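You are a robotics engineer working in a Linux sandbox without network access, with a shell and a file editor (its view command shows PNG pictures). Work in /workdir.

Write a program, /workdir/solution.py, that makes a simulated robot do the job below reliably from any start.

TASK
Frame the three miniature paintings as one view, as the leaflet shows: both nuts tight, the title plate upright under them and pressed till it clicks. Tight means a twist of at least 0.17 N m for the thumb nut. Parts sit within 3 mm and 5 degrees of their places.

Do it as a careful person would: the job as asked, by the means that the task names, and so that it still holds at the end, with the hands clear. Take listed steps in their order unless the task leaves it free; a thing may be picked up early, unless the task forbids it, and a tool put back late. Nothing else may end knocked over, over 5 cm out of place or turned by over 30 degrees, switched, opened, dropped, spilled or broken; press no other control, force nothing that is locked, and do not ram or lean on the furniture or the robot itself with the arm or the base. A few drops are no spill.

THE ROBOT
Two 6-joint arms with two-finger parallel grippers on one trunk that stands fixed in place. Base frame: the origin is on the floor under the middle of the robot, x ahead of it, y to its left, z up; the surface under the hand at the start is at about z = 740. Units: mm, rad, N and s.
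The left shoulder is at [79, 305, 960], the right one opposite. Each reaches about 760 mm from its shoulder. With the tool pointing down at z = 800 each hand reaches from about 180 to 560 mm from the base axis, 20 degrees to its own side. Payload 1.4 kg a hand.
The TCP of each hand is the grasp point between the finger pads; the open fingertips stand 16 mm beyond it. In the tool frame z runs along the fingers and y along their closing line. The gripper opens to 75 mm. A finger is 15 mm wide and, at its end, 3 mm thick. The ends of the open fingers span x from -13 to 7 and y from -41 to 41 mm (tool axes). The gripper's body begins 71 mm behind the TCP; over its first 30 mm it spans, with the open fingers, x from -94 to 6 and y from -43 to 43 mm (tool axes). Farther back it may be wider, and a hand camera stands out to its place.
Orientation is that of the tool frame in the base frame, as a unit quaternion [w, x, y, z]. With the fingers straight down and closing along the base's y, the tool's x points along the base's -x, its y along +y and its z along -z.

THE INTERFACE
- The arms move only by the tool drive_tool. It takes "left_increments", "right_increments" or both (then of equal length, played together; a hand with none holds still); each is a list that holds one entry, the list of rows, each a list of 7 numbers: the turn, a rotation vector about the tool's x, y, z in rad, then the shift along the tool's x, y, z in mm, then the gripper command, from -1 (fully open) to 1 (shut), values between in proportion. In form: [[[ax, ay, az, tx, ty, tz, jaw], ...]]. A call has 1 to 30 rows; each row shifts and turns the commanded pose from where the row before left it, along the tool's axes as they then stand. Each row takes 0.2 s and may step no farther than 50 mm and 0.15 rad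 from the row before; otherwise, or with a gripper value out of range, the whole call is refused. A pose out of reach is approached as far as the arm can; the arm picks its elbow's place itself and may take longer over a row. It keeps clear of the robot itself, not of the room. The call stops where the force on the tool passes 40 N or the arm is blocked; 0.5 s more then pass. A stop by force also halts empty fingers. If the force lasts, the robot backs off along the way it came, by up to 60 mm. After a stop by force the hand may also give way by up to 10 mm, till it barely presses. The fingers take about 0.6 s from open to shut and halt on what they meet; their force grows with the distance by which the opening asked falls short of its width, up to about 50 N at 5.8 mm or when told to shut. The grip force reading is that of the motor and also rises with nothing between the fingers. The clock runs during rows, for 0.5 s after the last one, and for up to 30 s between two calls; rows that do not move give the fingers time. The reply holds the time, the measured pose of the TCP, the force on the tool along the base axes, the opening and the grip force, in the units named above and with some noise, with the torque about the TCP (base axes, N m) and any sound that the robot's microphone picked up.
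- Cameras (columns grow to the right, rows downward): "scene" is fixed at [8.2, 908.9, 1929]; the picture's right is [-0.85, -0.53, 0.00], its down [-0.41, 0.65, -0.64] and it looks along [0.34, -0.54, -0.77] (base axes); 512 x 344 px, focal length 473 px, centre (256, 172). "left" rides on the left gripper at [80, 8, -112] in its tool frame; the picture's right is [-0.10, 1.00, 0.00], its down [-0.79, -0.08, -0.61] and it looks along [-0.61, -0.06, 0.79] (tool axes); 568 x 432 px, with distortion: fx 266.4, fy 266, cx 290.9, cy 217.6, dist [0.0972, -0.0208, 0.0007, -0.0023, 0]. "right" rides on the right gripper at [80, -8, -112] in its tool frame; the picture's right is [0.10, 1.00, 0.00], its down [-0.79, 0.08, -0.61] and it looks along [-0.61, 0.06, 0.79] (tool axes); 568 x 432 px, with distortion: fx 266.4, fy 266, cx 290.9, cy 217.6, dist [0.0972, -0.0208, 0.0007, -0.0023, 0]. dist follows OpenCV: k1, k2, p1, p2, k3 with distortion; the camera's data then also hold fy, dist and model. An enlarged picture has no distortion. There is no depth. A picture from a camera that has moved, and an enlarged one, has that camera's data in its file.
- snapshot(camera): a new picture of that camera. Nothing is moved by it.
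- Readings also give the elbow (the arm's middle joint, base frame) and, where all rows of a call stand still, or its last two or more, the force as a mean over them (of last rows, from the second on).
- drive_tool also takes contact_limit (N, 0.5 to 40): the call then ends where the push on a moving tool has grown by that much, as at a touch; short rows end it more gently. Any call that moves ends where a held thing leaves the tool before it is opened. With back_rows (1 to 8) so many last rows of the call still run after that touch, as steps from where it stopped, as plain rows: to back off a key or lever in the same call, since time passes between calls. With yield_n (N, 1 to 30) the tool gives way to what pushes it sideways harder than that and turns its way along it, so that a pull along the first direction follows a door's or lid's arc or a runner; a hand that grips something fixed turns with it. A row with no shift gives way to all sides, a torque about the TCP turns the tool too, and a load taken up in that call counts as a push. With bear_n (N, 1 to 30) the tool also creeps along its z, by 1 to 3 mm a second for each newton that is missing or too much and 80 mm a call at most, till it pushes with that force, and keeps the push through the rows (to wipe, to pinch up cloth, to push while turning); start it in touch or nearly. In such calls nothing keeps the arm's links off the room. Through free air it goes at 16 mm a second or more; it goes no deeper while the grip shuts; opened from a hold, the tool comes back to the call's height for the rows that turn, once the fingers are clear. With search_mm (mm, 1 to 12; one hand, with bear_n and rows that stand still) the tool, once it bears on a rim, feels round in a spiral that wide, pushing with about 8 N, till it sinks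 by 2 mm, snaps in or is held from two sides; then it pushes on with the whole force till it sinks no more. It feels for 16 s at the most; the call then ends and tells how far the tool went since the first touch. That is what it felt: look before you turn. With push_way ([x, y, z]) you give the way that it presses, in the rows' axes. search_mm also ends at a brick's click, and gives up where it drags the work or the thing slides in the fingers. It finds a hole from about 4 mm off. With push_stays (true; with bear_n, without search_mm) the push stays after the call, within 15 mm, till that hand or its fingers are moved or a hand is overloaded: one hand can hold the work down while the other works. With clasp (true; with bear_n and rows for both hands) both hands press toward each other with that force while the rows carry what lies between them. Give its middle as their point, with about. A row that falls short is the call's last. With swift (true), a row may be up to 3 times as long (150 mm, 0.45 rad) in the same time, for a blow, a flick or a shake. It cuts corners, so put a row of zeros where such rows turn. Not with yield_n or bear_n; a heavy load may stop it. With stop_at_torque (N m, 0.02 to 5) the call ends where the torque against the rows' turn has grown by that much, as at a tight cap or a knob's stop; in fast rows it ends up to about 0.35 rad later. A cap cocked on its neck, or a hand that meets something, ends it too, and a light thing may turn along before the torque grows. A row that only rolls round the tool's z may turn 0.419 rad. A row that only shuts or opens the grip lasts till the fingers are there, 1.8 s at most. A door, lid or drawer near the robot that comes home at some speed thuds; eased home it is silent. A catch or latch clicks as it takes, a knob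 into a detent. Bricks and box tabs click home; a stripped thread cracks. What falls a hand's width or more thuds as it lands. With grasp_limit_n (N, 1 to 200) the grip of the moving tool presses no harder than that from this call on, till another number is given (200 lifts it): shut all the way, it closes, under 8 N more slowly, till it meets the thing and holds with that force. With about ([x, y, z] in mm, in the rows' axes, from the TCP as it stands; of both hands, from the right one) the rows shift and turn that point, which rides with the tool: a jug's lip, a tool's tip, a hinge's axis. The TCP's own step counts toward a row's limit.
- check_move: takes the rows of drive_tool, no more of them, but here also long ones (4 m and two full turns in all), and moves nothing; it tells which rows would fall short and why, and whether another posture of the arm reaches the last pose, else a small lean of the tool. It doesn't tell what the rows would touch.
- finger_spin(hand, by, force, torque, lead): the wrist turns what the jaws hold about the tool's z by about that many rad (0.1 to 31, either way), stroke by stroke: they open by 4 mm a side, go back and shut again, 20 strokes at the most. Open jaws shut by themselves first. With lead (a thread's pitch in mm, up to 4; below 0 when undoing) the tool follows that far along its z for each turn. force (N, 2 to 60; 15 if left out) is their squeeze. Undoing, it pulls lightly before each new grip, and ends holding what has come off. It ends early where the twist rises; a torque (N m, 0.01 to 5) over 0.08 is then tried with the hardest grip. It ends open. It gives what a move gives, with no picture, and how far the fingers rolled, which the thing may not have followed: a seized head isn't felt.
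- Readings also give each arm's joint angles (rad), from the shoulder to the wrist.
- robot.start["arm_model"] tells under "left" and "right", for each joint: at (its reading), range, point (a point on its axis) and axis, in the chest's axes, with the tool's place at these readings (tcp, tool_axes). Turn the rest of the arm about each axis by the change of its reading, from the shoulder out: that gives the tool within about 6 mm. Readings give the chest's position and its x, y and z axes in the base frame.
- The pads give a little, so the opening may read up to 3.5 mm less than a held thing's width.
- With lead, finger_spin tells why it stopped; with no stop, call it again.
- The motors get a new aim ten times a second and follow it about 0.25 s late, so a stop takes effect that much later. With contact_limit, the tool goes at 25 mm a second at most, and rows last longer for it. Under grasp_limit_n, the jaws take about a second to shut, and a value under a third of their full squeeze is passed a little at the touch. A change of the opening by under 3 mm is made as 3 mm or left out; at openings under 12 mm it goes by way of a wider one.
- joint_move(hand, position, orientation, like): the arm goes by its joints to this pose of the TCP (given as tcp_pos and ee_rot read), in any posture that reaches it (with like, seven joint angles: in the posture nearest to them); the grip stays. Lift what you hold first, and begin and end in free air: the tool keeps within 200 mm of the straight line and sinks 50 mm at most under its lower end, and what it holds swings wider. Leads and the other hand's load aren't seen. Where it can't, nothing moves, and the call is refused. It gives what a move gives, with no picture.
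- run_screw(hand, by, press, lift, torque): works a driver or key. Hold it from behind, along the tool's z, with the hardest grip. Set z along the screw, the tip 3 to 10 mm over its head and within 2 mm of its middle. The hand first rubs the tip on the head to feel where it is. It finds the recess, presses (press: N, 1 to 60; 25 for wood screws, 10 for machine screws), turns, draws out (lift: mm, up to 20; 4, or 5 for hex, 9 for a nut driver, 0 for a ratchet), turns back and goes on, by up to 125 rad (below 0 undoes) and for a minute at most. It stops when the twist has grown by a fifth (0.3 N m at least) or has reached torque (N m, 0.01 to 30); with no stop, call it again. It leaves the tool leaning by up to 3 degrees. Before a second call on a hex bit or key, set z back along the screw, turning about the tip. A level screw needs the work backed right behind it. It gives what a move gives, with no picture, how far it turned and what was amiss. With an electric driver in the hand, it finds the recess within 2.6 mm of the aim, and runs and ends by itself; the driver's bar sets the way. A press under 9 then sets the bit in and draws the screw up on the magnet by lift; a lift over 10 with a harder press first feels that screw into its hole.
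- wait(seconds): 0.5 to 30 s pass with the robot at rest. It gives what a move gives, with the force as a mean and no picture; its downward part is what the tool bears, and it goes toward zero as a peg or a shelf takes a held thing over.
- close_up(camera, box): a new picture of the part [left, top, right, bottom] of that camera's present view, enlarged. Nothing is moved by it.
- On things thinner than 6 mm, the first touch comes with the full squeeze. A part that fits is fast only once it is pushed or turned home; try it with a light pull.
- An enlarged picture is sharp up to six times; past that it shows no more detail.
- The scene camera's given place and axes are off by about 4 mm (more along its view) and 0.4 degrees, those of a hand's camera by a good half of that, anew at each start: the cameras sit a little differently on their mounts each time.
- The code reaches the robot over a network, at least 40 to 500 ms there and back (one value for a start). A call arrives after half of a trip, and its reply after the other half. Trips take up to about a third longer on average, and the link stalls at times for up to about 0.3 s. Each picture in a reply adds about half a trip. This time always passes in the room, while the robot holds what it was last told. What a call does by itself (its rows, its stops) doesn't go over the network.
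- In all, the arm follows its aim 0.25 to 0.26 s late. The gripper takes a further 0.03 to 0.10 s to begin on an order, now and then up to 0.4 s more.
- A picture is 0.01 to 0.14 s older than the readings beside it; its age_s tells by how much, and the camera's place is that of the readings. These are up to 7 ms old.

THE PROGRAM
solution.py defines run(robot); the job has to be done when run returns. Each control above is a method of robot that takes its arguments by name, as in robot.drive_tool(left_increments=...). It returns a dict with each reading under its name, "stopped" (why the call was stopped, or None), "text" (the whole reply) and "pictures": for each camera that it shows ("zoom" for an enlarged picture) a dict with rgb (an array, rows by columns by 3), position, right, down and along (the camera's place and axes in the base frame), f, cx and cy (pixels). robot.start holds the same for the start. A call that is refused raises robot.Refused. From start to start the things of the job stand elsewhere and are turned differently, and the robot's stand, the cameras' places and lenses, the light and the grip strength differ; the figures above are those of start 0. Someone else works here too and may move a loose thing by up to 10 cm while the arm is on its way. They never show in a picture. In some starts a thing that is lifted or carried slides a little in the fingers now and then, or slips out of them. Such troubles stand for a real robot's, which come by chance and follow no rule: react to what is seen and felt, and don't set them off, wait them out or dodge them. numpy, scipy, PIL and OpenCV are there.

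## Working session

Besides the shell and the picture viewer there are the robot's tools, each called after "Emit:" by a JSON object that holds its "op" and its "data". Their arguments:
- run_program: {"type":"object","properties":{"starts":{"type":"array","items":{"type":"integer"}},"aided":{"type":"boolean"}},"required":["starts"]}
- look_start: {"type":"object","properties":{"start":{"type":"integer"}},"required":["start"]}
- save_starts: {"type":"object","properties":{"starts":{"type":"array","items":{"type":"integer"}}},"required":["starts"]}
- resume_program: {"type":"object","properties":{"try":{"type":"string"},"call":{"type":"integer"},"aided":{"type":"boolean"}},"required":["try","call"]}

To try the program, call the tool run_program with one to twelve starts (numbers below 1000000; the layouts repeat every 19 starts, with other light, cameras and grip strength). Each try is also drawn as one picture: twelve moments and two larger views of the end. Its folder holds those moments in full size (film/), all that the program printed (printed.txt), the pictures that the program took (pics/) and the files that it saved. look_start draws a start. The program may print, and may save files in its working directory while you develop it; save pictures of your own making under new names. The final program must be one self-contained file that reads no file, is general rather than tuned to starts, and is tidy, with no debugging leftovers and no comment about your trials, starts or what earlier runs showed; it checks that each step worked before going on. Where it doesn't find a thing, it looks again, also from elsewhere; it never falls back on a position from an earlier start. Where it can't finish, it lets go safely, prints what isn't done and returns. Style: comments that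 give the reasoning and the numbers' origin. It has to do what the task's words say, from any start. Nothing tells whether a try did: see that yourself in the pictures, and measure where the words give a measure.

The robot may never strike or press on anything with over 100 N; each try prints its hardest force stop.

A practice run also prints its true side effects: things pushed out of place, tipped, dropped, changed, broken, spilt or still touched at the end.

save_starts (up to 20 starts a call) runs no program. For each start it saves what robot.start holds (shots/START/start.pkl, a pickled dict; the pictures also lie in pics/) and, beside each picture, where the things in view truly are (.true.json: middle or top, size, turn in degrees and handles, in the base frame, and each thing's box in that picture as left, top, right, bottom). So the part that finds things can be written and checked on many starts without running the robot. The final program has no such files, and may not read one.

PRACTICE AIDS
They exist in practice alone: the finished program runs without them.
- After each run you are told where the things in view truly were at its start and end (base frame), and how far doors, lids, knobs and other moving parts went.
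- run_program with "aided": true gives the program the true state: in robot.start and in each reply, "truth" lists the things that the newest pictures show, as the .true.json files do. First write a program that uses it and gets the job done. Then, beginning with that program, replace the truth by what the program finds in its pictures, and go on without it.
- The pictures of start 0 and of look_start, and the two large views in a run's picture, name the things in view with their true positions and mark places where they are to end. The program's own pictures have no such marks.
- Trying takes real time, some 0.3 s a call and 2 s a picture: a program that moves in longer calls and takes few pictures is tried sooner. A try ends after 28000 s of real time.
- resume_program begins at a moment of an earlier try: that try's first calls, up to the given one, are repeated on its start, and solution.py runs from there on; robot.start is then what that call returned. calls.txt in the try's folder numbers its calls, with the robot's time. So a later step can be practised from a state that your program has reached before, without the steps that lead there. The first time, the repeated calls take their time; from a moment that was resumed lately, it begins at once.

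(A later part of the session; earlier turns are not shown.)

View /workdir/v/scenes0.png

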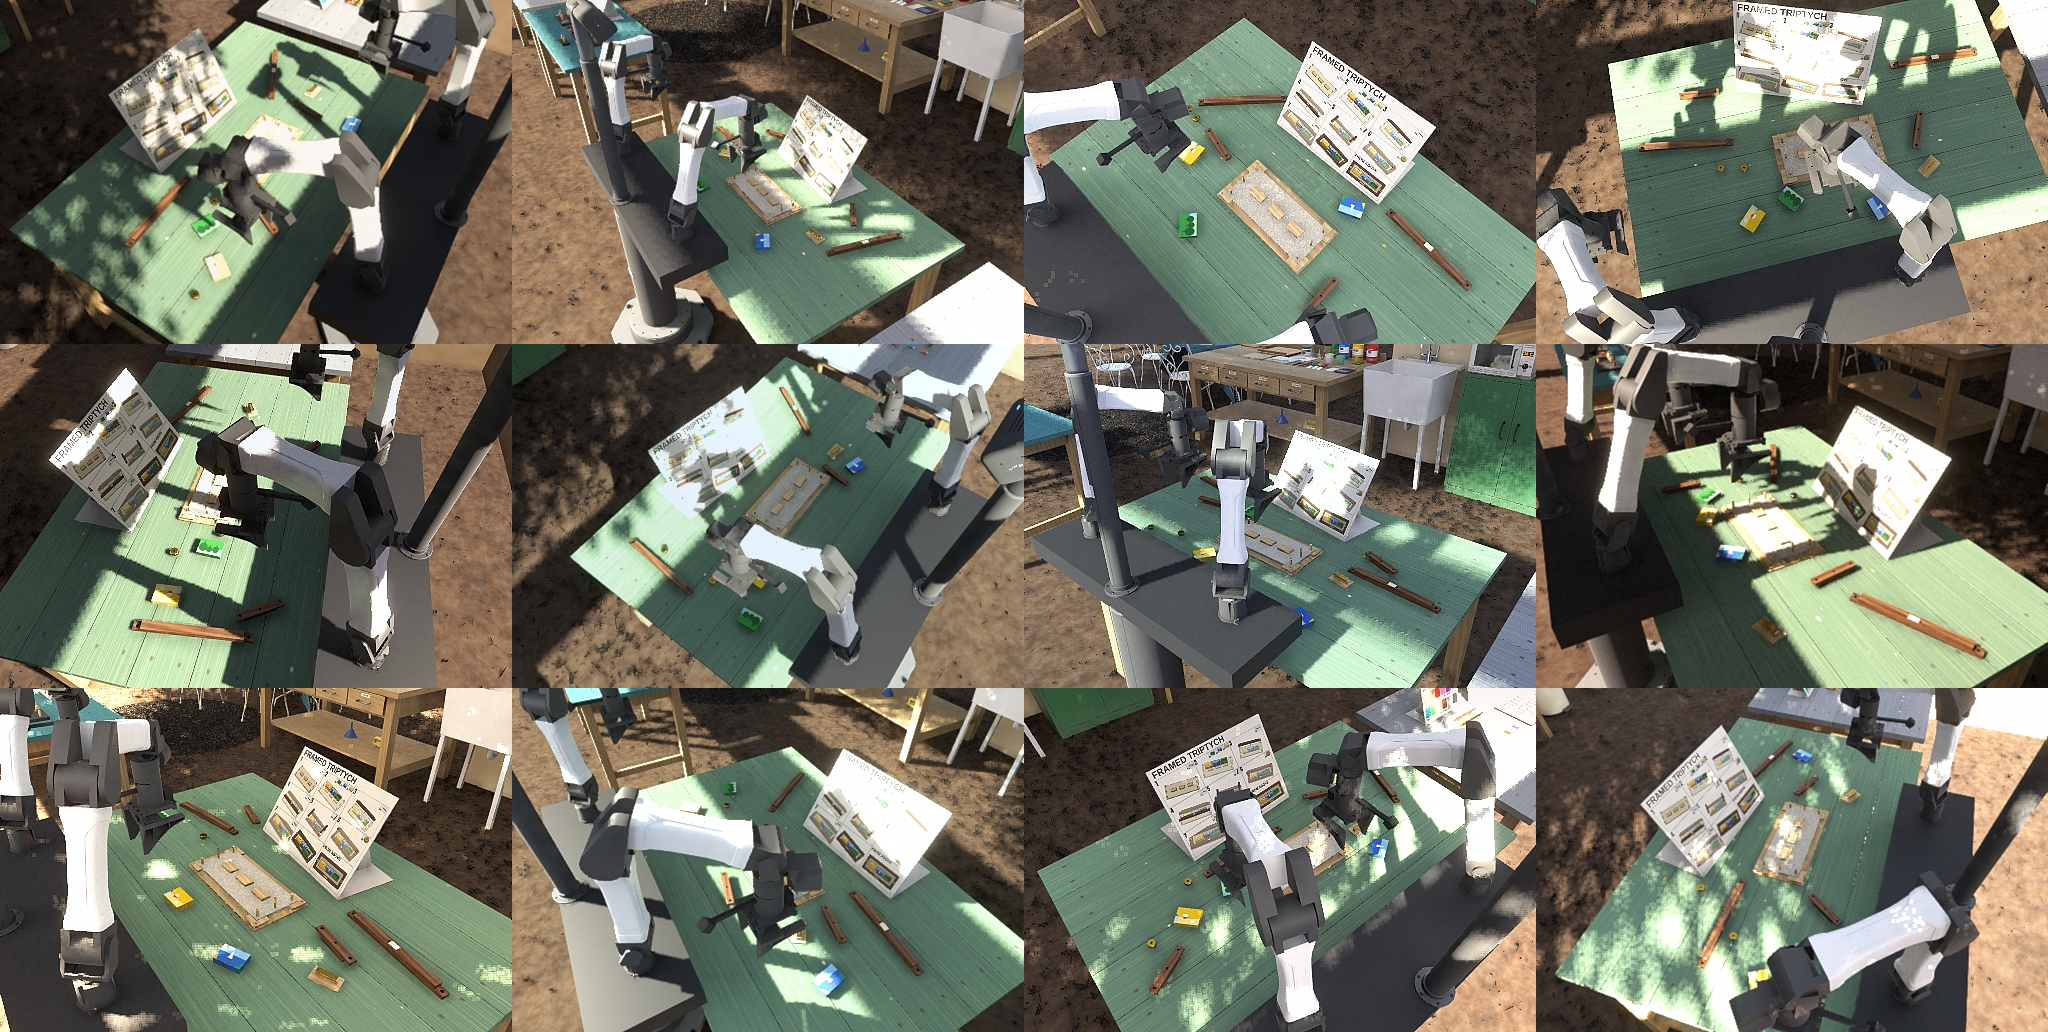

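View /workdir/v/scenes1.png

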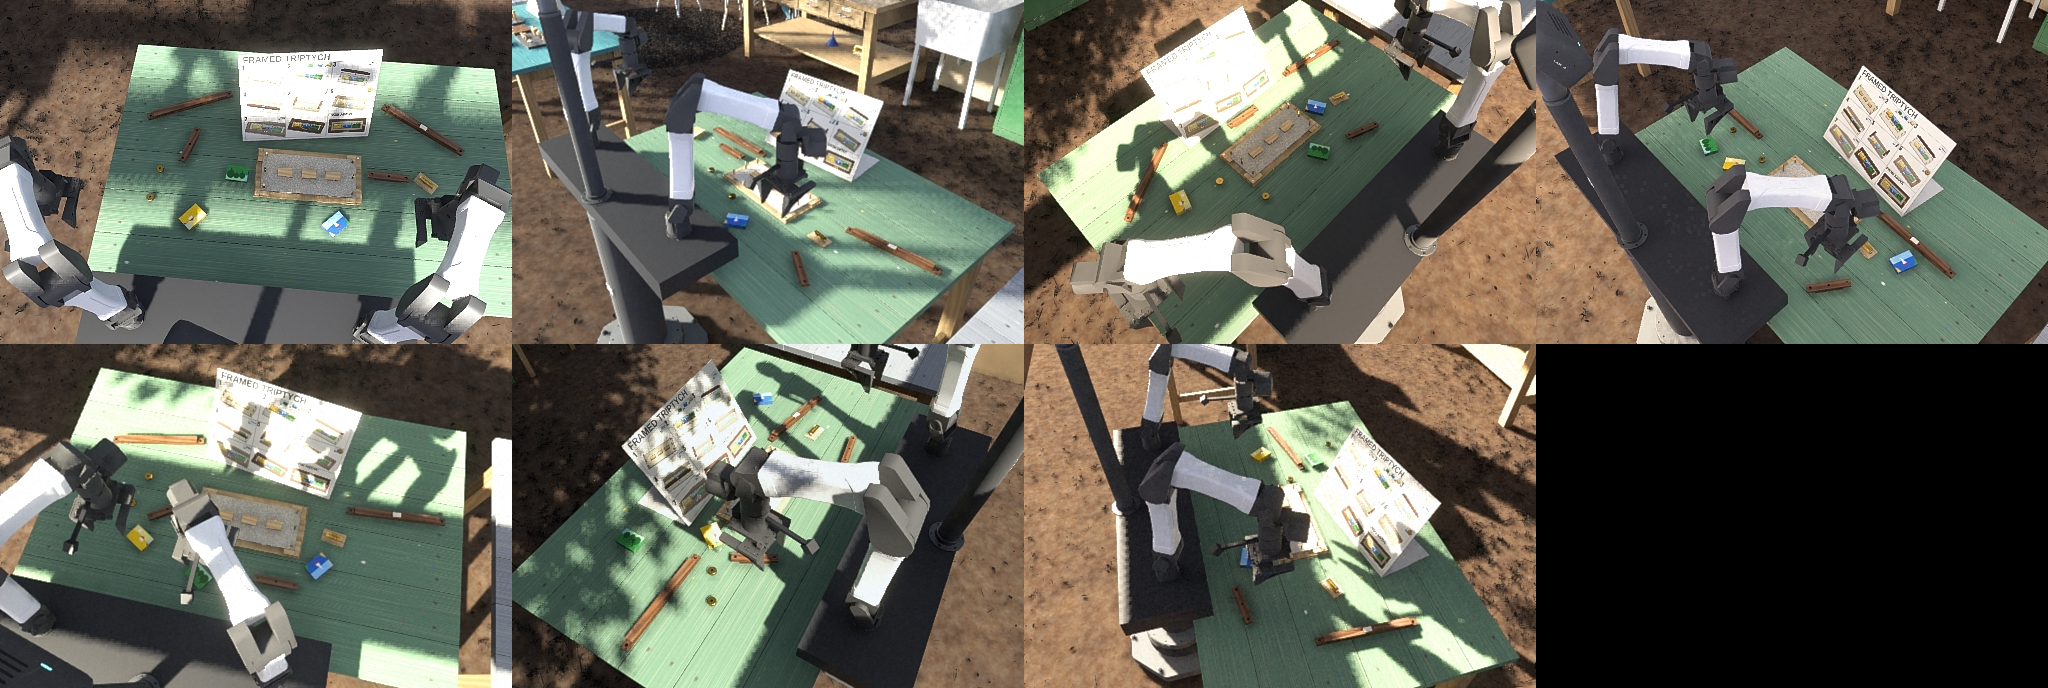

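```bash
cd /workdir; cat > solution.py <<'E'
import numpy as np, pickle
def run(robot):
    p=robot.start['pictures']['scene']
    print(robot.start.get('truth'))
    def pr(X):
        d=np.array(X)-p['position']
        return p['cx']+p['f']*d@p['right']/(d@p['along']), p['cy']+p['f']*d@p['down']/(d@p['along'])
    boxes=[[255,35,420,205],[270,40,350,110],[320,60,400,140],[340,100,420,180],[255,80,335,150],[290,110,370,180],[310,140,390,205],[190,155,315,275],[355,200,450,295],[165,80,265,165]]
    for b in boxes:
        r=robot.close_up(camera='scene',box=b)
        print(r['text'][-300:], {k:(v if k!='rgb' else v.shape) for k,v in r['pictures']['zoom'].items()})
E
```

```text
(no output)
```

Emit:
{"op": "run_program", "data": {"starts": [2], "aided": true}}

```text
start 2: the program ran to its end; ended at 2 s after 10 calls; force stops 0; side effects: none; picture: runs/003_start2/film.png
truly, at the start (base frame, mm): miniature painting middle [481.0, 230.0, 748.0], turned 11.0 degrees; miniature painting middle [700.0, -247.0, 748.0], turned 114.0 degrees; miniature painting middle [320.0, 52.0, 748.0], turned -130.0 degrees; marked long frame rail middle [762.0, -480.0, 750.0], turned -93.0 degrees; long frame rail middle [734.0, 266.0, 750.0], turned -42.0 degrees; short frame rail middle [560.0, 195.0, 750.0], turned -100.0 degrees; short frame rail middle [446.0, -357.0, 750.0], turned 2.0 degrees; thumb nut middle [583.0, 369.0, 747.0], turned -173.0 degrees; thumb nut middle [576.0, 322.0, 747.0], turned 32.0 degrees; title plate middle [355.0, -464.0, 755.0], turned -67.0 degrees; plate rest middle [355.0, -464.0, 748.0], turned -67.0 degrees; backing board middle [530.0, -100.0, 767.0], turned -90.0 degrees
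truly, at the end (base frame, mm): miniature painting middle [481.0, 230.0, 748.0], turned 11.0 degrees; miniature painting middle [700.0, -247.0, 748.0], turned 114.0 degrees; miniature painting middle [320.0, 52.0, 748.0], turned -130.0 degrees; marked long frame rail middle [762.0, -480.0, 750.0], turned -93.0 degrees; long frame rail middle [734.0, 266.0, 750.0], turned -42.0 degrees; short frame rail middle [560.0, 195.0, 750.0], turned -100.0 degrees; short frame rail middle [446.0, -357.0, 750.0], turned 2.0 degrees; thumb nut middle [583.0, 369.0, 747.0], turned -173.0 degrees; thumb nut middle [576.0, 322.0, 747.0], turned 32.0 degrees; title plate middle [355.0, -464.0, 755.0], turned -67.0 degrees; plate rest middle [355.0, -464.0, 748.0], turned -67.0 degrees; backing board middle [530.0, -100.0, 767.0], turned -90.0 degrees
 2066.8, 'cx': -9.4, 'cy': 648.7, 'age_s': 0.021, 'rgb': (344, 512, 3)}
4.30 times; it has an f, cx and cy of its own {'position': array([ 229.4, -415.1, 1928. ]), 'right': array([ 0.71  , -0.7042,  0.    ]), 'down': array([-0.6342, -0.6393, -0.4349]), 'along': array([ 0.3063,  0.3088, -0.9005]), 'f': 1808.4, 'cx': -191.2, 'cy': 481.6, 'age_s': 0.019, 'rgb': (344, 512, 3)}
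4.30 times; it has an f, cx and cy of its own {'position': array([ 229.4, -415.1, 1928. ]), 'right': array([ 0.71  , -0.7042,  0.    ]), 'down': array([-0.6342, -0.6393, -0.4349]), 'along': array([ 0.3063,  0.3088, -0.9005]), 'f': 1808.4, 'cx': -277.2, 'cy': 309.6, 'age_s': 0.049, 'rgb': (344, 512, 3)}
4.91 times; it has an f, cx and cy of its own {'position': array([ 229.4, -415.1, 1928. ]), 'right': array([ 0.71  , -0.7042,  0.    ]), 'down': array([-0.6342, -0.6393, -0.4349]), 'along': array([ 0.3063,  0.3088, -0.9005]), 'f': 2066.8, 'cx': 64.3, 'cy': 452.1, 'age_s': 0.047, 'rgb': (344, 512, 3)}
4.91 times; it has an f, cx and cy of its own {'position': array([ 229.4, -415.1, 1928. ]), 'right': array([ 0.71  , -0.7042,  0.    ]), 'down': array([-0.6342, -0.6393, -0.4349]), 'along': array([ 0.3063,  0.3088, -0.9005]), 'f': 2066.8, 'cx': -107.7, 'cy': 304.7, 'age_s': 0.021, 'rgb': (344, 512, 3)}
5.29 times; it has an f, cx and cy of its own {'position': array([ 229.4, -415.1, 1928. ]), 'right': array([ 0.71  , -0.7042,  0.    ]), 'down': array([-0.6342, -0.6393, -0.4349]), 'along': array([ 0.3063,  0.3088, -0.9005]), 'f': 2225.7, 'cx': -241.5, 'cy': 169.4, 'age_s': 0.041, 'rgb': (344, 512, 3)}
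2.87 times; it has an f, cx and cy of its own {'position': array([ 229.4, -415.1, 1928. ]), 'right': array([ 0.71  , -0.7042,  0.    ]), 'down': array([-0.6342, -0.6393, -0.4349]), 'along': array([ 0.3063,  0.3088, -0.9005]), 'f': 1205.6, 'cx': 266.0, 'cy': 48.7, 'age_s': 0.039, 'rgb': (344, 512, 3)}
3.62 times; it has an f, cx and cy of its own {'position': array([ 229.4, -415.1, 1928. ]), 'right': array([ 0.71  , -0.7042,  0.    ]), 'down': array([-0.6342, -0.6393, -0.4349]), 'along': array([ 0.3063,  0.3088, -0.9005]), 'f': 1522.9, 'cx': -274.5, 'cy': -101.4, 'age_s': 0.036, 'rgb': (344, 512, 3)}
4.05 times; it has an f, cx and cy of its own {'position': array([ 229.4, -415.1, 1928. ]), 'right': array([ 0.71  , -0.7042,  0.    ]), 'down': array([-0.6342, -0.6393, -0.4349]), 'along': array([ 0.3063,  0.3088, -0.9005]), 'f': 1702.0, 'cx': 421.9, 'cy': 372.3, 'age_s': 0.044, 'rgb': (344, 512, 3)}
```

```bash
cd /workdir; ls runs/003_start2 runs/003_start2/pics runs/003_start2/film; cat runs/003_start2/calls.txt; head -c 3000 runs/003_start2/printed.txt; python3 -c "
import cv2,glob,numpy as np
fs=sorted(glob.glob('runs/003_start2/pics/*zoom.png'))
ims=[cv2.imread(f) for f in fs]
print(fs)
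while len(ims)%3: ims.append(np.zeros_like(ims[0]))
cv2.imwrite('v/a.png',np.vstack([np.hstack(ims[i:i+3]) for i in range(0,len(ims),3)]))
"
```

```text
runs/003_start2:
calls.txt
film
film.png
pics
printed.txt
solution.py

runs/003_start2/film:
00_0s.png
01_0s.png
02_0s.png
03_0s.png
04_0s.png
05_0s.png
06_2s.png
07_2s.png
08_2s.png
09_2s.png
10_2s.png
11_2s.png

runs/003_start2/pics:
000_left.json
000_left.png
000_right.json
000_right.png
000_scene.json
000_scene.png
001_zoom.json
001_zoom.png
002_zoom.json
002_zoom.png
003_zoom.json
003_zoom.png
004_zoom.json
004_zoom.png
005_zoom.json
005_zoom.png
006_zoom.json
006_zoom.png
007_zoom.json
007_zoom.png
008_zoom.json
008_zoom.png
009_zoom.json
009_zoom.png
010_zoom.json
010_zoom.png
1 0.1 s close_up
2 0.3 s close_up
3 0.6 s close_up
4 0.8 s close_up
5 1.0 s close_up
6 1.3 s close_up
7 1.5 s close_up
8 1.7 s close_up
9 1.9 s close_up
10 2.2 s close_up
[{'name': 'miniature painting', 'centre': [481.0, 230.0, 748.0], 'size': [70.0, 50.0, 16.0], 'yaw': 11.0, 'tilt': 0, 'foot_top_z': [740.0, 756.0]}, {'name': 'miniature painting', 'centre': [700.0, -247.0, 748.0], 'size': [70.0, 50.0, 16.0], 'yaw': 114.0, 'tilt': 0, 'foot_top_z': [740.0, 756.0]}, {'name': 'miniature painting', 'centre': [320.0, 52.0, 748.0], 'size': [70.0, 50.0, 16.0], 'yaw': -130.0, 'tilt': 0, 'foot_top_z': [740.0, 756.0]}, {'name': 'marked long frame rail', 'centre': [762.0, -480.0, 750.0], 'size': [302.0, 22.0, 20.0], 'yaw': -93.0, 'tilt': 0, 'foot_top_z': [740.0, 760.0]}, {'name': 'long frame rail', 'centre': [734.0, 266.0, 750.0], 'size': [302.0, 22.0, 20.0], 'yaw': -42.0, 'tilt': 0, 'foot_top_z': [740.0, 760.0]}, {'name': 'short frame rail', 'centre': [560.0, 195.0, 750.0], 'size': [130.0, 22.0, 20.0], 'yaw': -100.0, 'tilt': 0, 'foot_top_z': [740.0, 760.0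]}, {'name': 'short frame rail', 'centre': [446.0, -357.0, 750.0], 'size': [130.0, 22.0, 20.0], 'yaw': 2.0, 'tilt': 0, 'foot_top_z': [740.0, 760.0]}, {'name': 'thumb nut', 'centre': [583.0, 369.0, 747.0], 'size': [24.0, 24.0, 14.0], 'yaw': -173.0, 'tilt': 0, 'foot_top_z': [740.0, 754.0]}, {'name': 'thumb nut', 'centre': [576.0, 322.0, 747.0], 'size': [24.0, 24.0, 14.0], 'yaw': 32.0, 'tilt': 0, 'foot_top_z': [740.0, 754.0]}, {'name': 'title plate', 'centre': [355.0, -464.0, 755.0], 'size': [48.0, 15.0, 10.0], 'yaw': -67.0, 'tilt': 0, 'foot_top_z': [750.0, 760.0]}, {'name': 'plate rest', 'centre': [355.0, -464.0, 748.0], 'size': [70.0, 40.0, 16.0], 'yaw': -67.0, 'tilt': 0, 'foot_top_z': [740.0, 756.0]}, {'name': 'backing board', 'centre': [530.0, -100.0, 767.0], 'size': [302.0, 130.0, 42.0], 'yaw': -90.0, 'tilt': 0, 'foot_top_z': [746.0, 788.0]}]
2.02 times; it has an f, cx and cy of its own {'position': array([ 229.4, -415.1, 1928. ]), 'right': array([ 0.71  , -0.7042,  0.    ]), 'down': array([-0.6342, -0.6393, -0.4349]), 'along': array([ 0.3063,  0.3088, -0.9005]), 'f': 851.0, 'cx': 91.1, 'cy': 277.2, 'age_s': 0.024, 'rgb': (344, 512, 3)}
4.91 times; it has an f, cx and cy of its own {'position': array([ 229.4, -415.1, 1928. ]), 'right': array([ 0.71  , -0.7042,  0.    ]), 'down': array([-0.6342, -0.6393, -0.4349]), 'along': array([ 0.3063,  0.3088, -0.9005]), 'f': 2066.8, 'cx': -9.4, 'cy': 648.7, 'age_s': 0.021, 'rgb': (344, 512, 3)}
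4.30 times; it has an f, cx and cy of its own {'position': array([ 229.4, -415.1, 1928. ]), 'right': array([ 0.71  , -0.7042,  0.    ]), 'down': array([-0.6342, -0.6393, -0.4349]), 'along': array([ 0.3063,  0.3088, -0.9005]), 'f': 1808.4, 'cx': -191.2, 'cy': 481.6, 'age_s': 0.019, 'rgb': (344, 512, 3)}
4.30 times; it has an f, cx and cy of its own {'position': array([ 229.4, -415.1, 1928. ]), 'right': array([ 0.71  , -0.7042,  0.    ]), 'down': array([-0.6342, -0.6393, -0.4349]), 'along': array([ 0.3063,  0.3088, -0.9005]), 'f': 1808.4, 'cx': -277.2, 'cy': 309.6, 'age_s': 0.049, 'rgb': (344, 512, 3)}
4.91 times; it has an f, cx and cy of its o['runs/003_start2/pics/001_zoom.png', 'runs/003_start2/pics/002_zoom.png', 'runs/003_start2/pics/003_zoom.png', 'runs/003_start2/pics/004_zoom.png', 'runs/003_start2/pics/005_zoom.png', 'runs/003_start2/pics/006_zoom.png', 'runs/003_start2/pics/007_zoom.png', 'runs/003_start2/pics/008_zoom.png', 'runs/003_start2/pics/009_zoom.png', 'runs/003_start2/pics/010_zoom.png']
```

View /workdir/v/a.png

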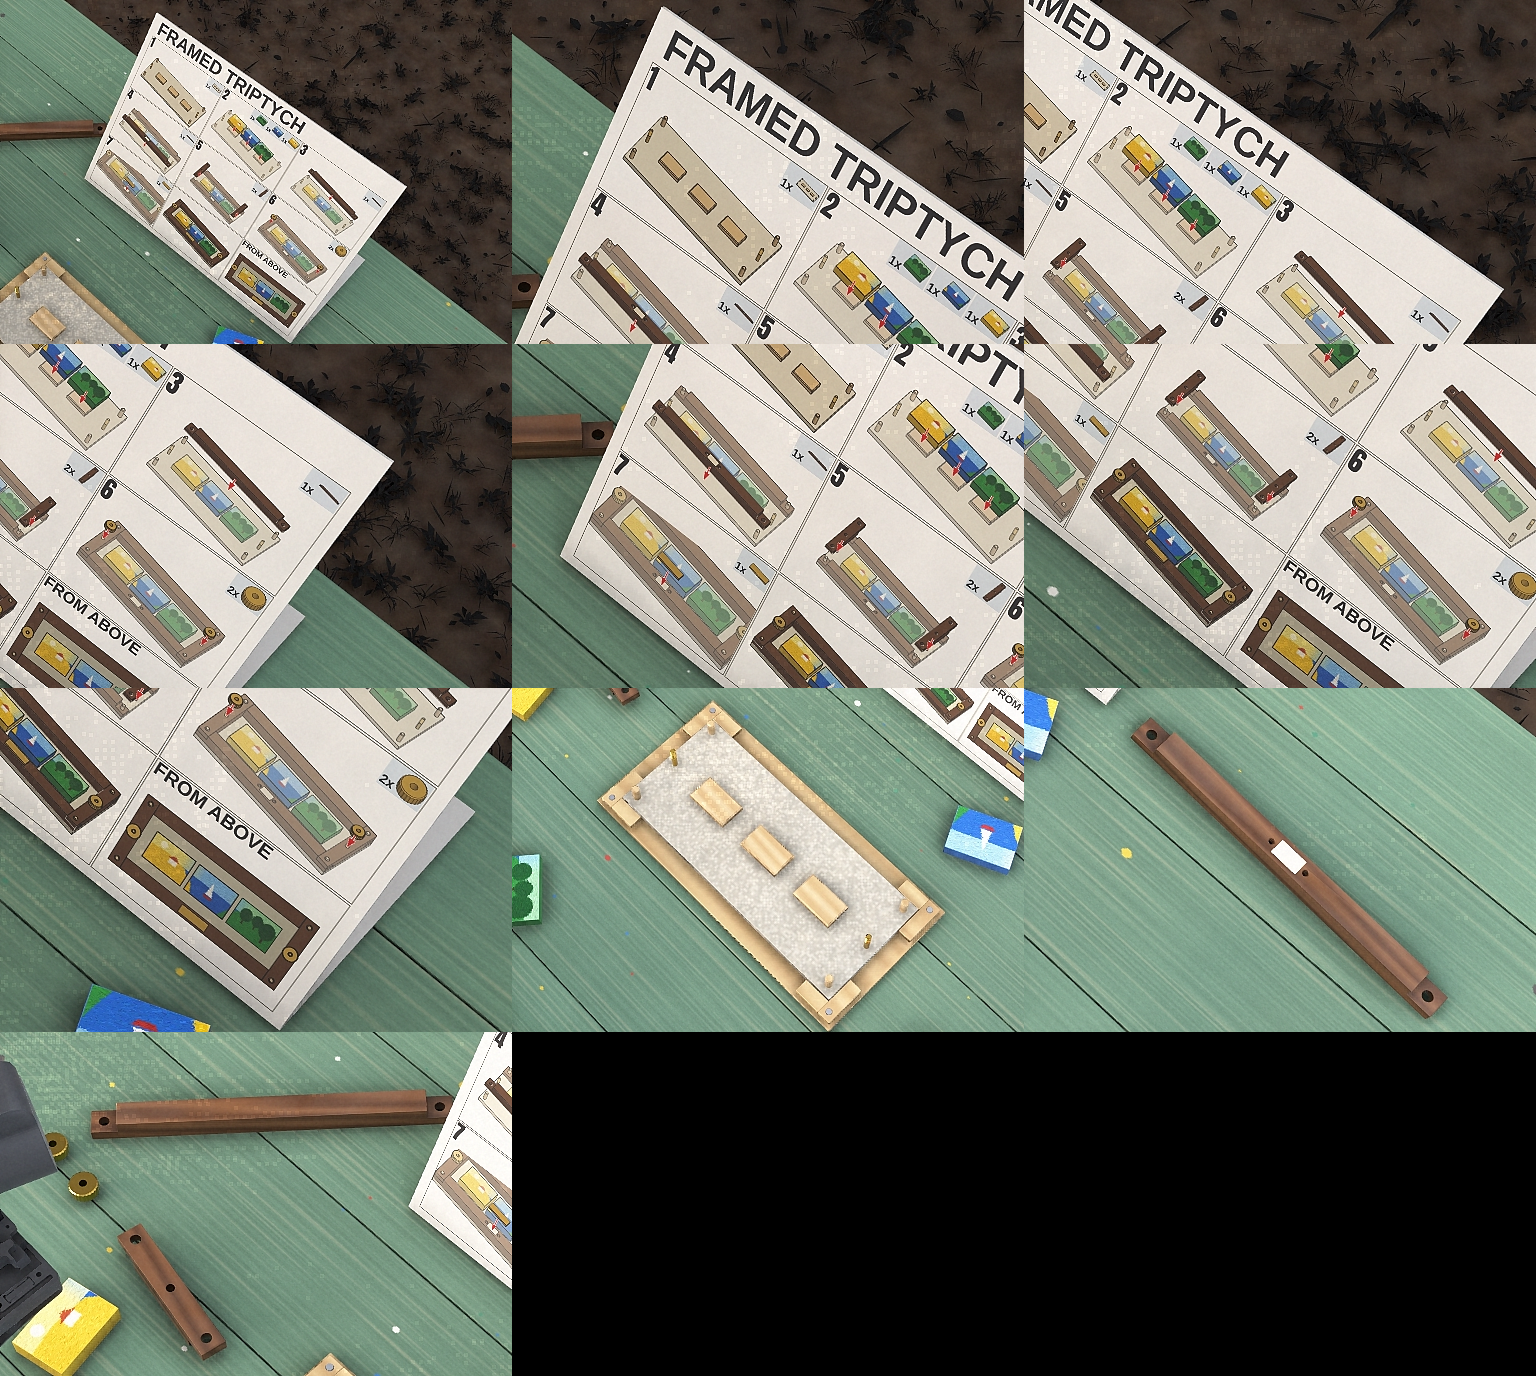

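View /workdir/runs/003_start2/film.png

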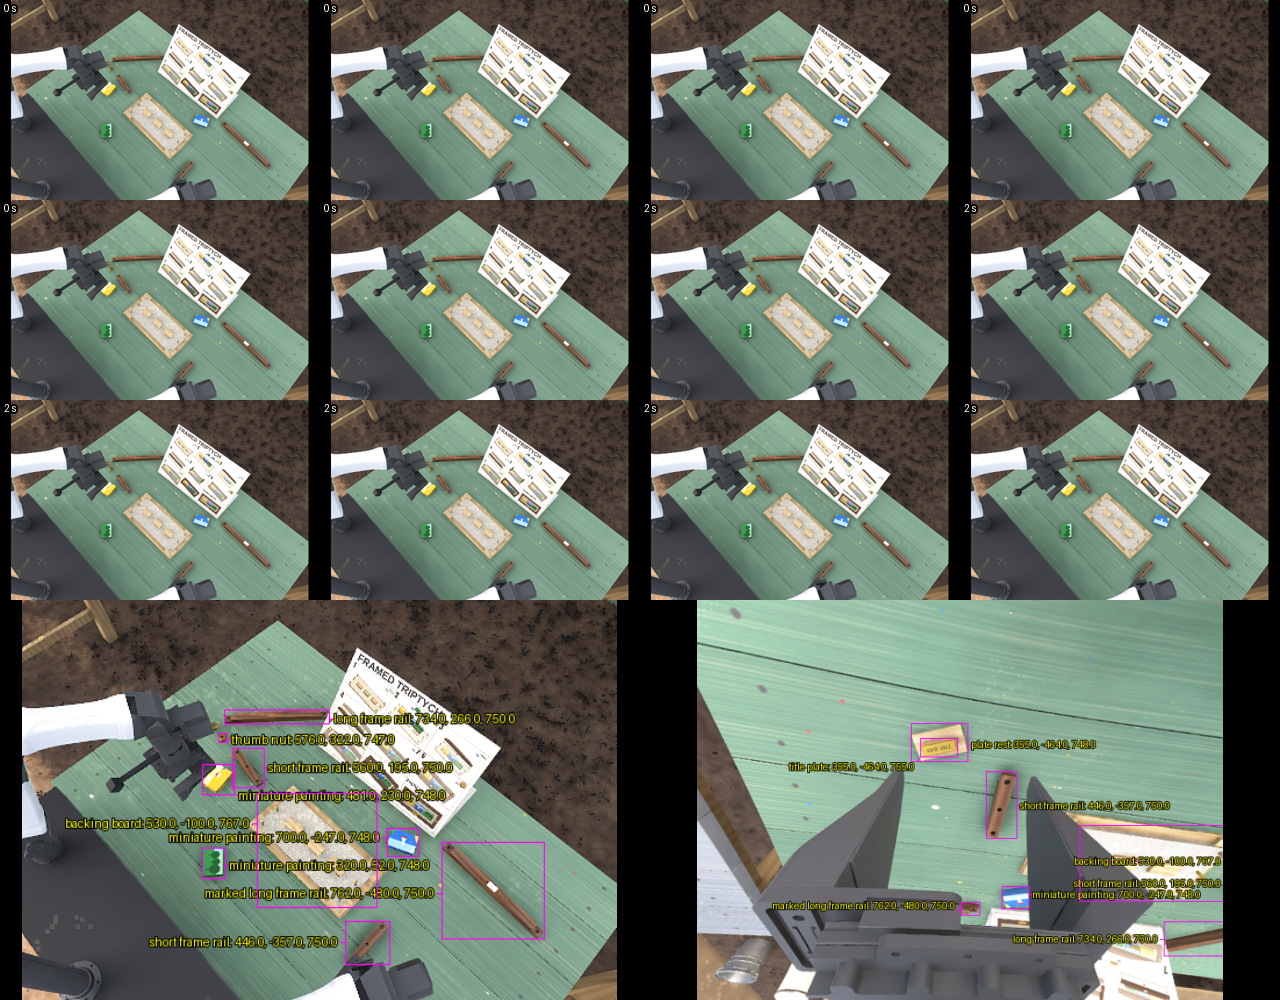

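```bash
cd /workdir; cat > /tmp/k.py <<'E'
import pickle,numpy as np
from scipy.spatial.transform import Rotation as Rot
np.set_printoptions(precision=2,suppress=True,linewidth=150)
def fk(m,q):
    T=np.eye(4); pts=[];axs=[]
    for p,a,q0,qq in zip(m['point'],m['axis'],m['at'],q):
        p=np.array(p);a=np.array(a,float)
        pts.append(T[:3,:3]@p+T[:3,3]); axs.append(T[:3,:3]@a)
        if not a.any(): continue
        R=Rot.from_rotvec(a/np.linalg.norm(a)*(qq-q0)).as_matrix()
        M=np.eye(4);M[:3,:3]=R;M[:3,3]=p-R@p
        T=T@M
    return T[:3,:3]@m['tcp']+T[:3,3],T[:3,:3]@np.array(m['tool_axes']).T,np.array(pts),np.array(axs)
for s in [0,1,7]:
  st=pickle.load(open(f'shots/{s}/start.pkl','rb'))
  for h in ['left','right']:
    m=st['arm_model'][h]
    p,R,pts,axs=fk(m,[0,0,0,np.pi/2,np.pi/2,np.pi/2,0])
    print(s,h,p,'\n',R,'\n',np.hstack([pts,axs]))
E
python3 /tmp/k.py; for s in 0 9 12 14; do grep -o '"name": "backing board[^}]*' shots/$s/pics/*.true.json; done;  grep -o '"name": "leaflet[^}]*' shots/*/pics/*.true.json
```

```text
0 left [281.08 299.98  83.78] 
 [[-1. -0.  0.]
 [-0.  1. -0.]
 [-0. -0. -1.]] 
 [[ 60.   300.   -40.9    0.     0.    -1.  ]
 [ 79.96 299.99   0.     0.     1.     0.  ]
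 [ 79.96 299.99   0.     0.     0.     0.  ]
 [ 79.96 299.94 264.01   0.     1.    -0.  ]
 [325.04 299.97 324.     0.     1.    -0.  ]
 [364.49 300.07 250.01   1.    -0.     0.  ]
 [325.06 300.04 214.8   -0.     0.     1.  ]]
0 right [ 280.97 -299.96   83.67] 
 [[-1. -0. -0.]
 [-0.  1.  0.]
 [ 0.  0. -1.]] 
 [[  60.   -300.    -40.9     0.      0.      1.  ]
 [  79.96 -299.99    0.      0.      1.      0.  ]
 [  79.96 -299.99    0.      0.      0.      0.  ]
 [  80.   -299.98  263.97    0.      1.      0.  ]
 [ 325.05 -300.    324.      0.      1.      0.  ]
 [ 364.52 -299.98  249.98   -1.      0.      0.  ]
 [ 325.01 -300.02  214.7    -0.      0.     -1.  ]]
1 left [280.97 299.98  83.71] 
 [[-1.  0. -0.]
 [ 0.  1. -0.]
 [ 0. -0. -1.]] 
 [[ 60.   300.   -40.9    0.     0.    -1.  ]
 [ 80.   299.98   0.     0.     1.     0.  ]
 [ 80.   299.98   0.     0.     0.     0.  ]
 [ 80.   300.01 264.05   0.     1.     0.  ]
 [325.03 300.01 323.94   0.     1.    -0.  ]
 [364.54 299.97 249.97   1.    -0.    -0.  ]
 [324.99 300.06 214.64   0.     0.     1.  ]]
1 right [ 281.07 -300.03   83.67] 
 [[-1. -0. -0.]
 [ 0.  1. -0.]
 [ 0. -0. -1.]] 
 [[  60.   -300.    -40.9     0.      0.      1.  ]
 [  80.03 -300.04    0.     -0.      1.      0.  ]
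 [  80.03 -300.04    0.      0.      0.      0.  ]
 [  80.06 -299.98  263.98   -0.      1.      0.  ]
 [ 325.02 -299.98  323.99   -0.      1.     -0.  ]
 [ 364.53 -300.03  250.04   -1.     -0.     -0.  ]
 [ 325.   -299.98  214.69   -0.     -0.     -1.  ]]
7 left [280.99 299.96  83.67] 
 [[-1.  0.  0.]
 [ 0.  1.  0.]
 [-0.  0. -1.]] 
 [[ 60.   300.   -40.9    0.     0.    -1.  ]
 [ 80.02 299.98   0.     0.     1.     0.  ]
 [ 80.02 299.98   0.     0.     0.     0.  ]
 [ 80.02 299.95 263.97   0.     1.    -0.  ]
 [324.99 299.94 324.03   0.     1.     0.  ]
 [364.54 300.   250.03   1.    -0.    -0.  ]
 [324.99 300.03 214.72  -0.    -0.     1.  ]]
7 right [ 280.99 -299.96   83.67] 
 [[-1. -0. -0.]
 [-0.  1.  0.]
 [ 0.  0. -1.]] 
 [[  60.   -300.    -40.9     0.      0.      1.  ]
 [  80.   -299.94    0.      0.      1.      0.  ]
 [  80.   -299.94    0.      0.      0.      0.  ]
 [  80.05 -299.95  264.      0.      1.      0.  ]
 [ 325.02 -299.94  323.99    0.      1.      0.  ]
 [ 364.47 -300.    250.04   -1.      0.      0.  ]
 [ 325.04 -299.97  214.69   -0.      0.     -1.  ]]
shots/1/pics/000_left.true.json:"name": "leaflet", "centre": [786.0, -147.0, 873.0], "size": [420.0, 193.0, 265.0], "yaw": -93.0, "tilt": 0, "foot_top_z": [740.0, 1005.0], "box": [-14, 311, 124, 449]
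shots/1/pics/000_right.true.json:"name": "leaflet", "centre": [786.0, -147.0, 873.0], "size": [420.0, 193.0, 265.0], "yaw": -93.0, "tilt": 0, "foot_top_z": [740.0, 1005.0], "box": [117, 275, 359, 443]
shots/1/pics/000_scene.true.json:"name": "leaflet", "centre": [786.0, -147.0, 873.0], "size": [420.0, 193.0, 265.0], "yaw": -93.0, "tilt": 0, "foot_top_z": [740.0, 1005.0], "box": [265, 95, 356, 204]
shots/7/pics/000_left.true.json:"name": "leaflet", "centre": [795.0, -272.0, 873.0], "size": [420.0, 193.0, 265.0], "yaw": -93.0, "tilt": 0, "foot_top_z": [740.0, 1005.0], "box": [-14, 291, 249, 449]
shots/7/pics/000_right.true.json:"name": "leaflet", "centre": [795.0, -272.0, 873.0], "size": [420.0, 193.0, 265.0], "yaw": -93.0, "tilt": 0, "foot_top_z": [740.0, 1005.0], "box": [65, 289, 361, 446]
shots/7/pics/000_scene.true.json:"name": "leaflet", "centre": [795.0, -272.0, 873.0], "size": [420.0, 193.0, 265.0], "yaw": -93.0, "tilt": 0, "foot_top_z": [740.0, 1005.0], "box": [276, 61, 416, 216]
```

```bash
cd /workdir; cat > solution.py <<'E'
import numpy as np, pickle, os, time, sys
from scipy.spatial.transform import Rotation as Rot
np.set_printoptions(precision=2,suppress=True,linewidth=150)
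def quatR(q): return Rot.from_quat([q[1],q[2],q[3],q[0]]).as_matrix()
def run(robot):
    print(os.getcwd(), os.listdir('.'), os.path.exists('/workdir/shots'), sys.version, os.cpu_count(), [m for m in dir(robot) if not m.startswith('_')])
    def show(r,t):
        print('%.2f'%(time.time()-t), r.get('time'), r['stopped'], r.get('right_tcp_pos'), Rot.from_matrix(quatR(r['right_ee_rot'])@np.diag([-1,1,-1])).as_rotvec()*57.3, r['right_force'], r['right_joint angles'], list(r['pictures']))
    t=time.time(); r=robot.drive_tool(right_increments=[[[0,0,0,-20,0,0,-1]]*5]); show(r,t); print(r['text']); print(r.keys())
    for i in range(3):
        t=time.time(); r=robot.drive_tool(right_increments=[[[0,0,0,0,0,0,-1]]*2]); show(r,t)
    for i in range(6):
        t=time.time(); r=robot.drive_tool(right_increments=[[[0,0,0,0,1,0,-1]]]); show(r,t)
    for i in range(6):
        t=time.time(); r=robot.drive_tool(right_increments=[[[0,0,0,0,-1,0,-1]]]); show(r,t)
    t=time.time(); r=robot.wait(seconds=1); show(r,t); print(r['text'])
    t=time.time(); r=robot.snapshot(camera='right'); print(time.time()-t, r['text'], r.keys())
    t=time.time(); r=robot.close_up(camera='right',box=[200,150,380,290]); print(time.time()-t, r['text'], r.keys(),{k:(v if k!='rgb' else v.shape) for k,v in r['pictures']['zoom'].items()})
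    t=time.time(); r=robot.check_move(right_increments=[[[0,0,0,0,100,170,-1]]+[[0,0,0,-10,0,0,-1]]*25]); print(time.time()-t, r['text'], r.keys())
    t=time.time(); r=robot.joint_move(hand='right',position=[440,-150,850],orientation=[0,0,1,0]); show(r,t); print(r['text'])
    t=time.time(); r=robot.drive_tool(right_increments=[[[0,0,0,0,0,0,-1]]*2]); show(r,t)
    t=time.time(); r=robot.drive_tool(right_increments=[[[0,0,0,0,0,0,1]]]); show(r,t); print(r['text'])
    t=time.time(); r=robot.close_up(camera='right',box=[200,150,380,290]); 
E
```

```text
(no output)
```

Emit:
{"op": "run_program", "data": {"starts": [2]}}

```text
start 2: the program ran to its end; ended at 21 s after 24 calls; force stops 0; side effects: none; picture: runs/004_start2/film.png
truly, at the start (base frame, mm): miniature painting middle [481.0, 230.0, 748.0], turned 11.0 degrees; miniature painting middle [700.0, -247.0, 748.0], turned 114.0 degrees; miniature painting middle [320.0, 52.0, 748.0], turned -130.0 degrees; marked long frame rail middle [762.0, -480.0, 750.0], turned -93.0 degrees; long frame rail middle [734.0, 266.0, 750.0], turned -42.0 degrees; short frame rail middle [560.0, 195.0, 750.0], turned -100.0 degrees; short frame rail middle [446.0, -357.0, 750.0], turned 2.0 degrees; thumb nut middle [583.0, 369.0, 747.0], turned -173.0 degrees; thumb nut middle [576.0, 322.0, 747.0], turned 32.0 degrees; title plate middle [355.0, -464.0, 755.0], turned -67.0 degrees; plate rest middle [355.0, -464.0, 748.0], turned -67.0 degrees; backing board middle [530.0, -100.0, 767.0], turned -90.0 degrees
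truly, at the end (base frame, mm): miniature painting middle [481.0, 230.0, 748.0], turned 11.0 degrees; miniature painting middle [700.0, -247.0, 748.0], turned 114.0 degrees; miniature painting middle [320.0, 52.0, 748.0], turned -130.0 degrees; marked long frame rail middle [762.0, -480.0, 750.0], turned -93.0 degrees; long frame rail middle [734.0, 266.0, 750.0], turned -42.0 degrees; short frame rail middle [560.0, 195.0, 750.0], turned -100.0 degrees; short frame rail middle [446.0, -357.0, 750.0], turned 2.0 degrees; thumb nut middle [583.0, 369.0, 747.0], turned -173.0 degrees; thumb nut middle [576.0, 322.0, 747.0], turned 32.0 degrees; backing board middle [530.0, -100.0, 767.0], turned -90.0 degrees; leaflet middle [856.0, -83.0, 873.0], turned -88.0 degrees
tures']) {'position': array([ 300.6, -439.6, 1070.4]), 'right': array([-0.1 ,  1.  , -0.01]), 'down': array([0.79, 0.08, 0.61]), 'along': array([ 0.61,  0.05, -0.79]), 'f': 829.8, 'cx': 285.9, 'cy': 209.7, 'age_s': 0.016, 'rgb': (434, 568, 3)}
0.3999216556549072 right hand would fall short: row 18, 19, 20, 21, 22, 23, 24, 25, 26 (row 18: the arm can't take that pose from this posture; short by 4.0 mm and 0.0 rad; no clear posture reaches the last pose from here; it does with the tool turned by [0.0, -0.524, 0.0] rad about the base axes) dict_keys(['stopped', 'text', 'right hand would fall short', 'pictures'])
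1.17 18.7 None [441.3, -146.1, 851.9] [ 0.23 -0.69  0.34] [3.1, 1.3, 0.4] [0.347, 0.768, 0.0, 1.271, 1.089, 1.571, 0.342] []
time: 18.7
left_tcp_pos: [352.8, 174.6, 961.9]
left_ee_rot: [-0.002, 0.001, 1.0, 0.0]
left_force: [2.3, -0.6, 1.2]
left_moment: [-0.04, 0.0, 0.01]
left_opening: 75.1
left_gripper_force: 0.1
left_joint angles: [0.356, 0.342, 0.0, 1.497, 1.307, 1.569, 0.354]
left_elbow: [162.0, 261.9, 1209.0]
right_tcp_pos: [441.3, -146.1, 851.9]
right_ee_rot: [0.006, -0.003, 1.0, 0.002]
right_force: [3.1, 1.3, 0.4]
right_moment: [0.1, 0.02, 0.05]
right_opening: 75.1
right_gripper_force: 0.0
right_joint angles: [0.347, 0.768, 0.0, 1.271, 1.089, 1.571, 0.342]
right_elbow: [251.0, -230.8, 1149.9]
chest position: [-0.0, -0.1, 959.8]
chest axes: [[1.0, 0.0001, 0.0], [-0.0001, 1.0, 0.0], [0.0, 0.0, 1.0]]
0.78 19.8 None [440.4, -147.6, 851.5] [ 0.11 -0.34  0.23] [-2.2, 0.0, -0.6] [0.346, 0.77, 0.0, 1.271, 1.094, 1.571, 0.342] []
0.92 21.0 None [440.3, -148.4, 851.1] [ 0.11 -0.34  0.23] [0.7, 0.5, 0.0] [0.344, 0.77, 0.0, 1.272, 1.094, 1.571, 0.34] []
time: 21.0
left_tcp_pos: [352.7, 174.1, 961.8]
left_ee_rot: [-0.003, 0.001, 1.0, 0.0]
left_force: [0.3, 0.5, -0.6]
left_mean force: [0.01, 0.21, -0.15]
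left_moment: [0.02, 0.01, 0.0]
left_opening: 75.1
left_gripper_force: 0.1
left_joint angles: [0.356, 0.342, 0.0, 1.497, 1.307, 1.569, 0.354]
left_elbow: [162.0, 261.9, 1209.0]
right_tcp_pos: [440.3, -148.4, 851.1]
right_ee_rot: [0.003, -0.002, 1.0, 0.001]
right_force: [0.7, 0.5, 0.0]
right_mean force: [2.09, 0.91, 0.13]
right_moment: [0.06, 0.0, 0.01]
right_opening: 0.0
right_gripper_force: 42.7
right_joint angles: [0.344, 0.77, 0.0, 1.272, 1.094, 1.571, 0.34]
right_elbow: [252.1, -231.0, 1148.9]
right joints allow a turn about the tool's z of: [1.745, -2.443]
chest position: [-0.0, -0.1, 959.8]
chest axes: [[1.0, 0.0, 0.0], [0.0, 1.0, 0.0], [0.0, 0.0, 1.0]]
```

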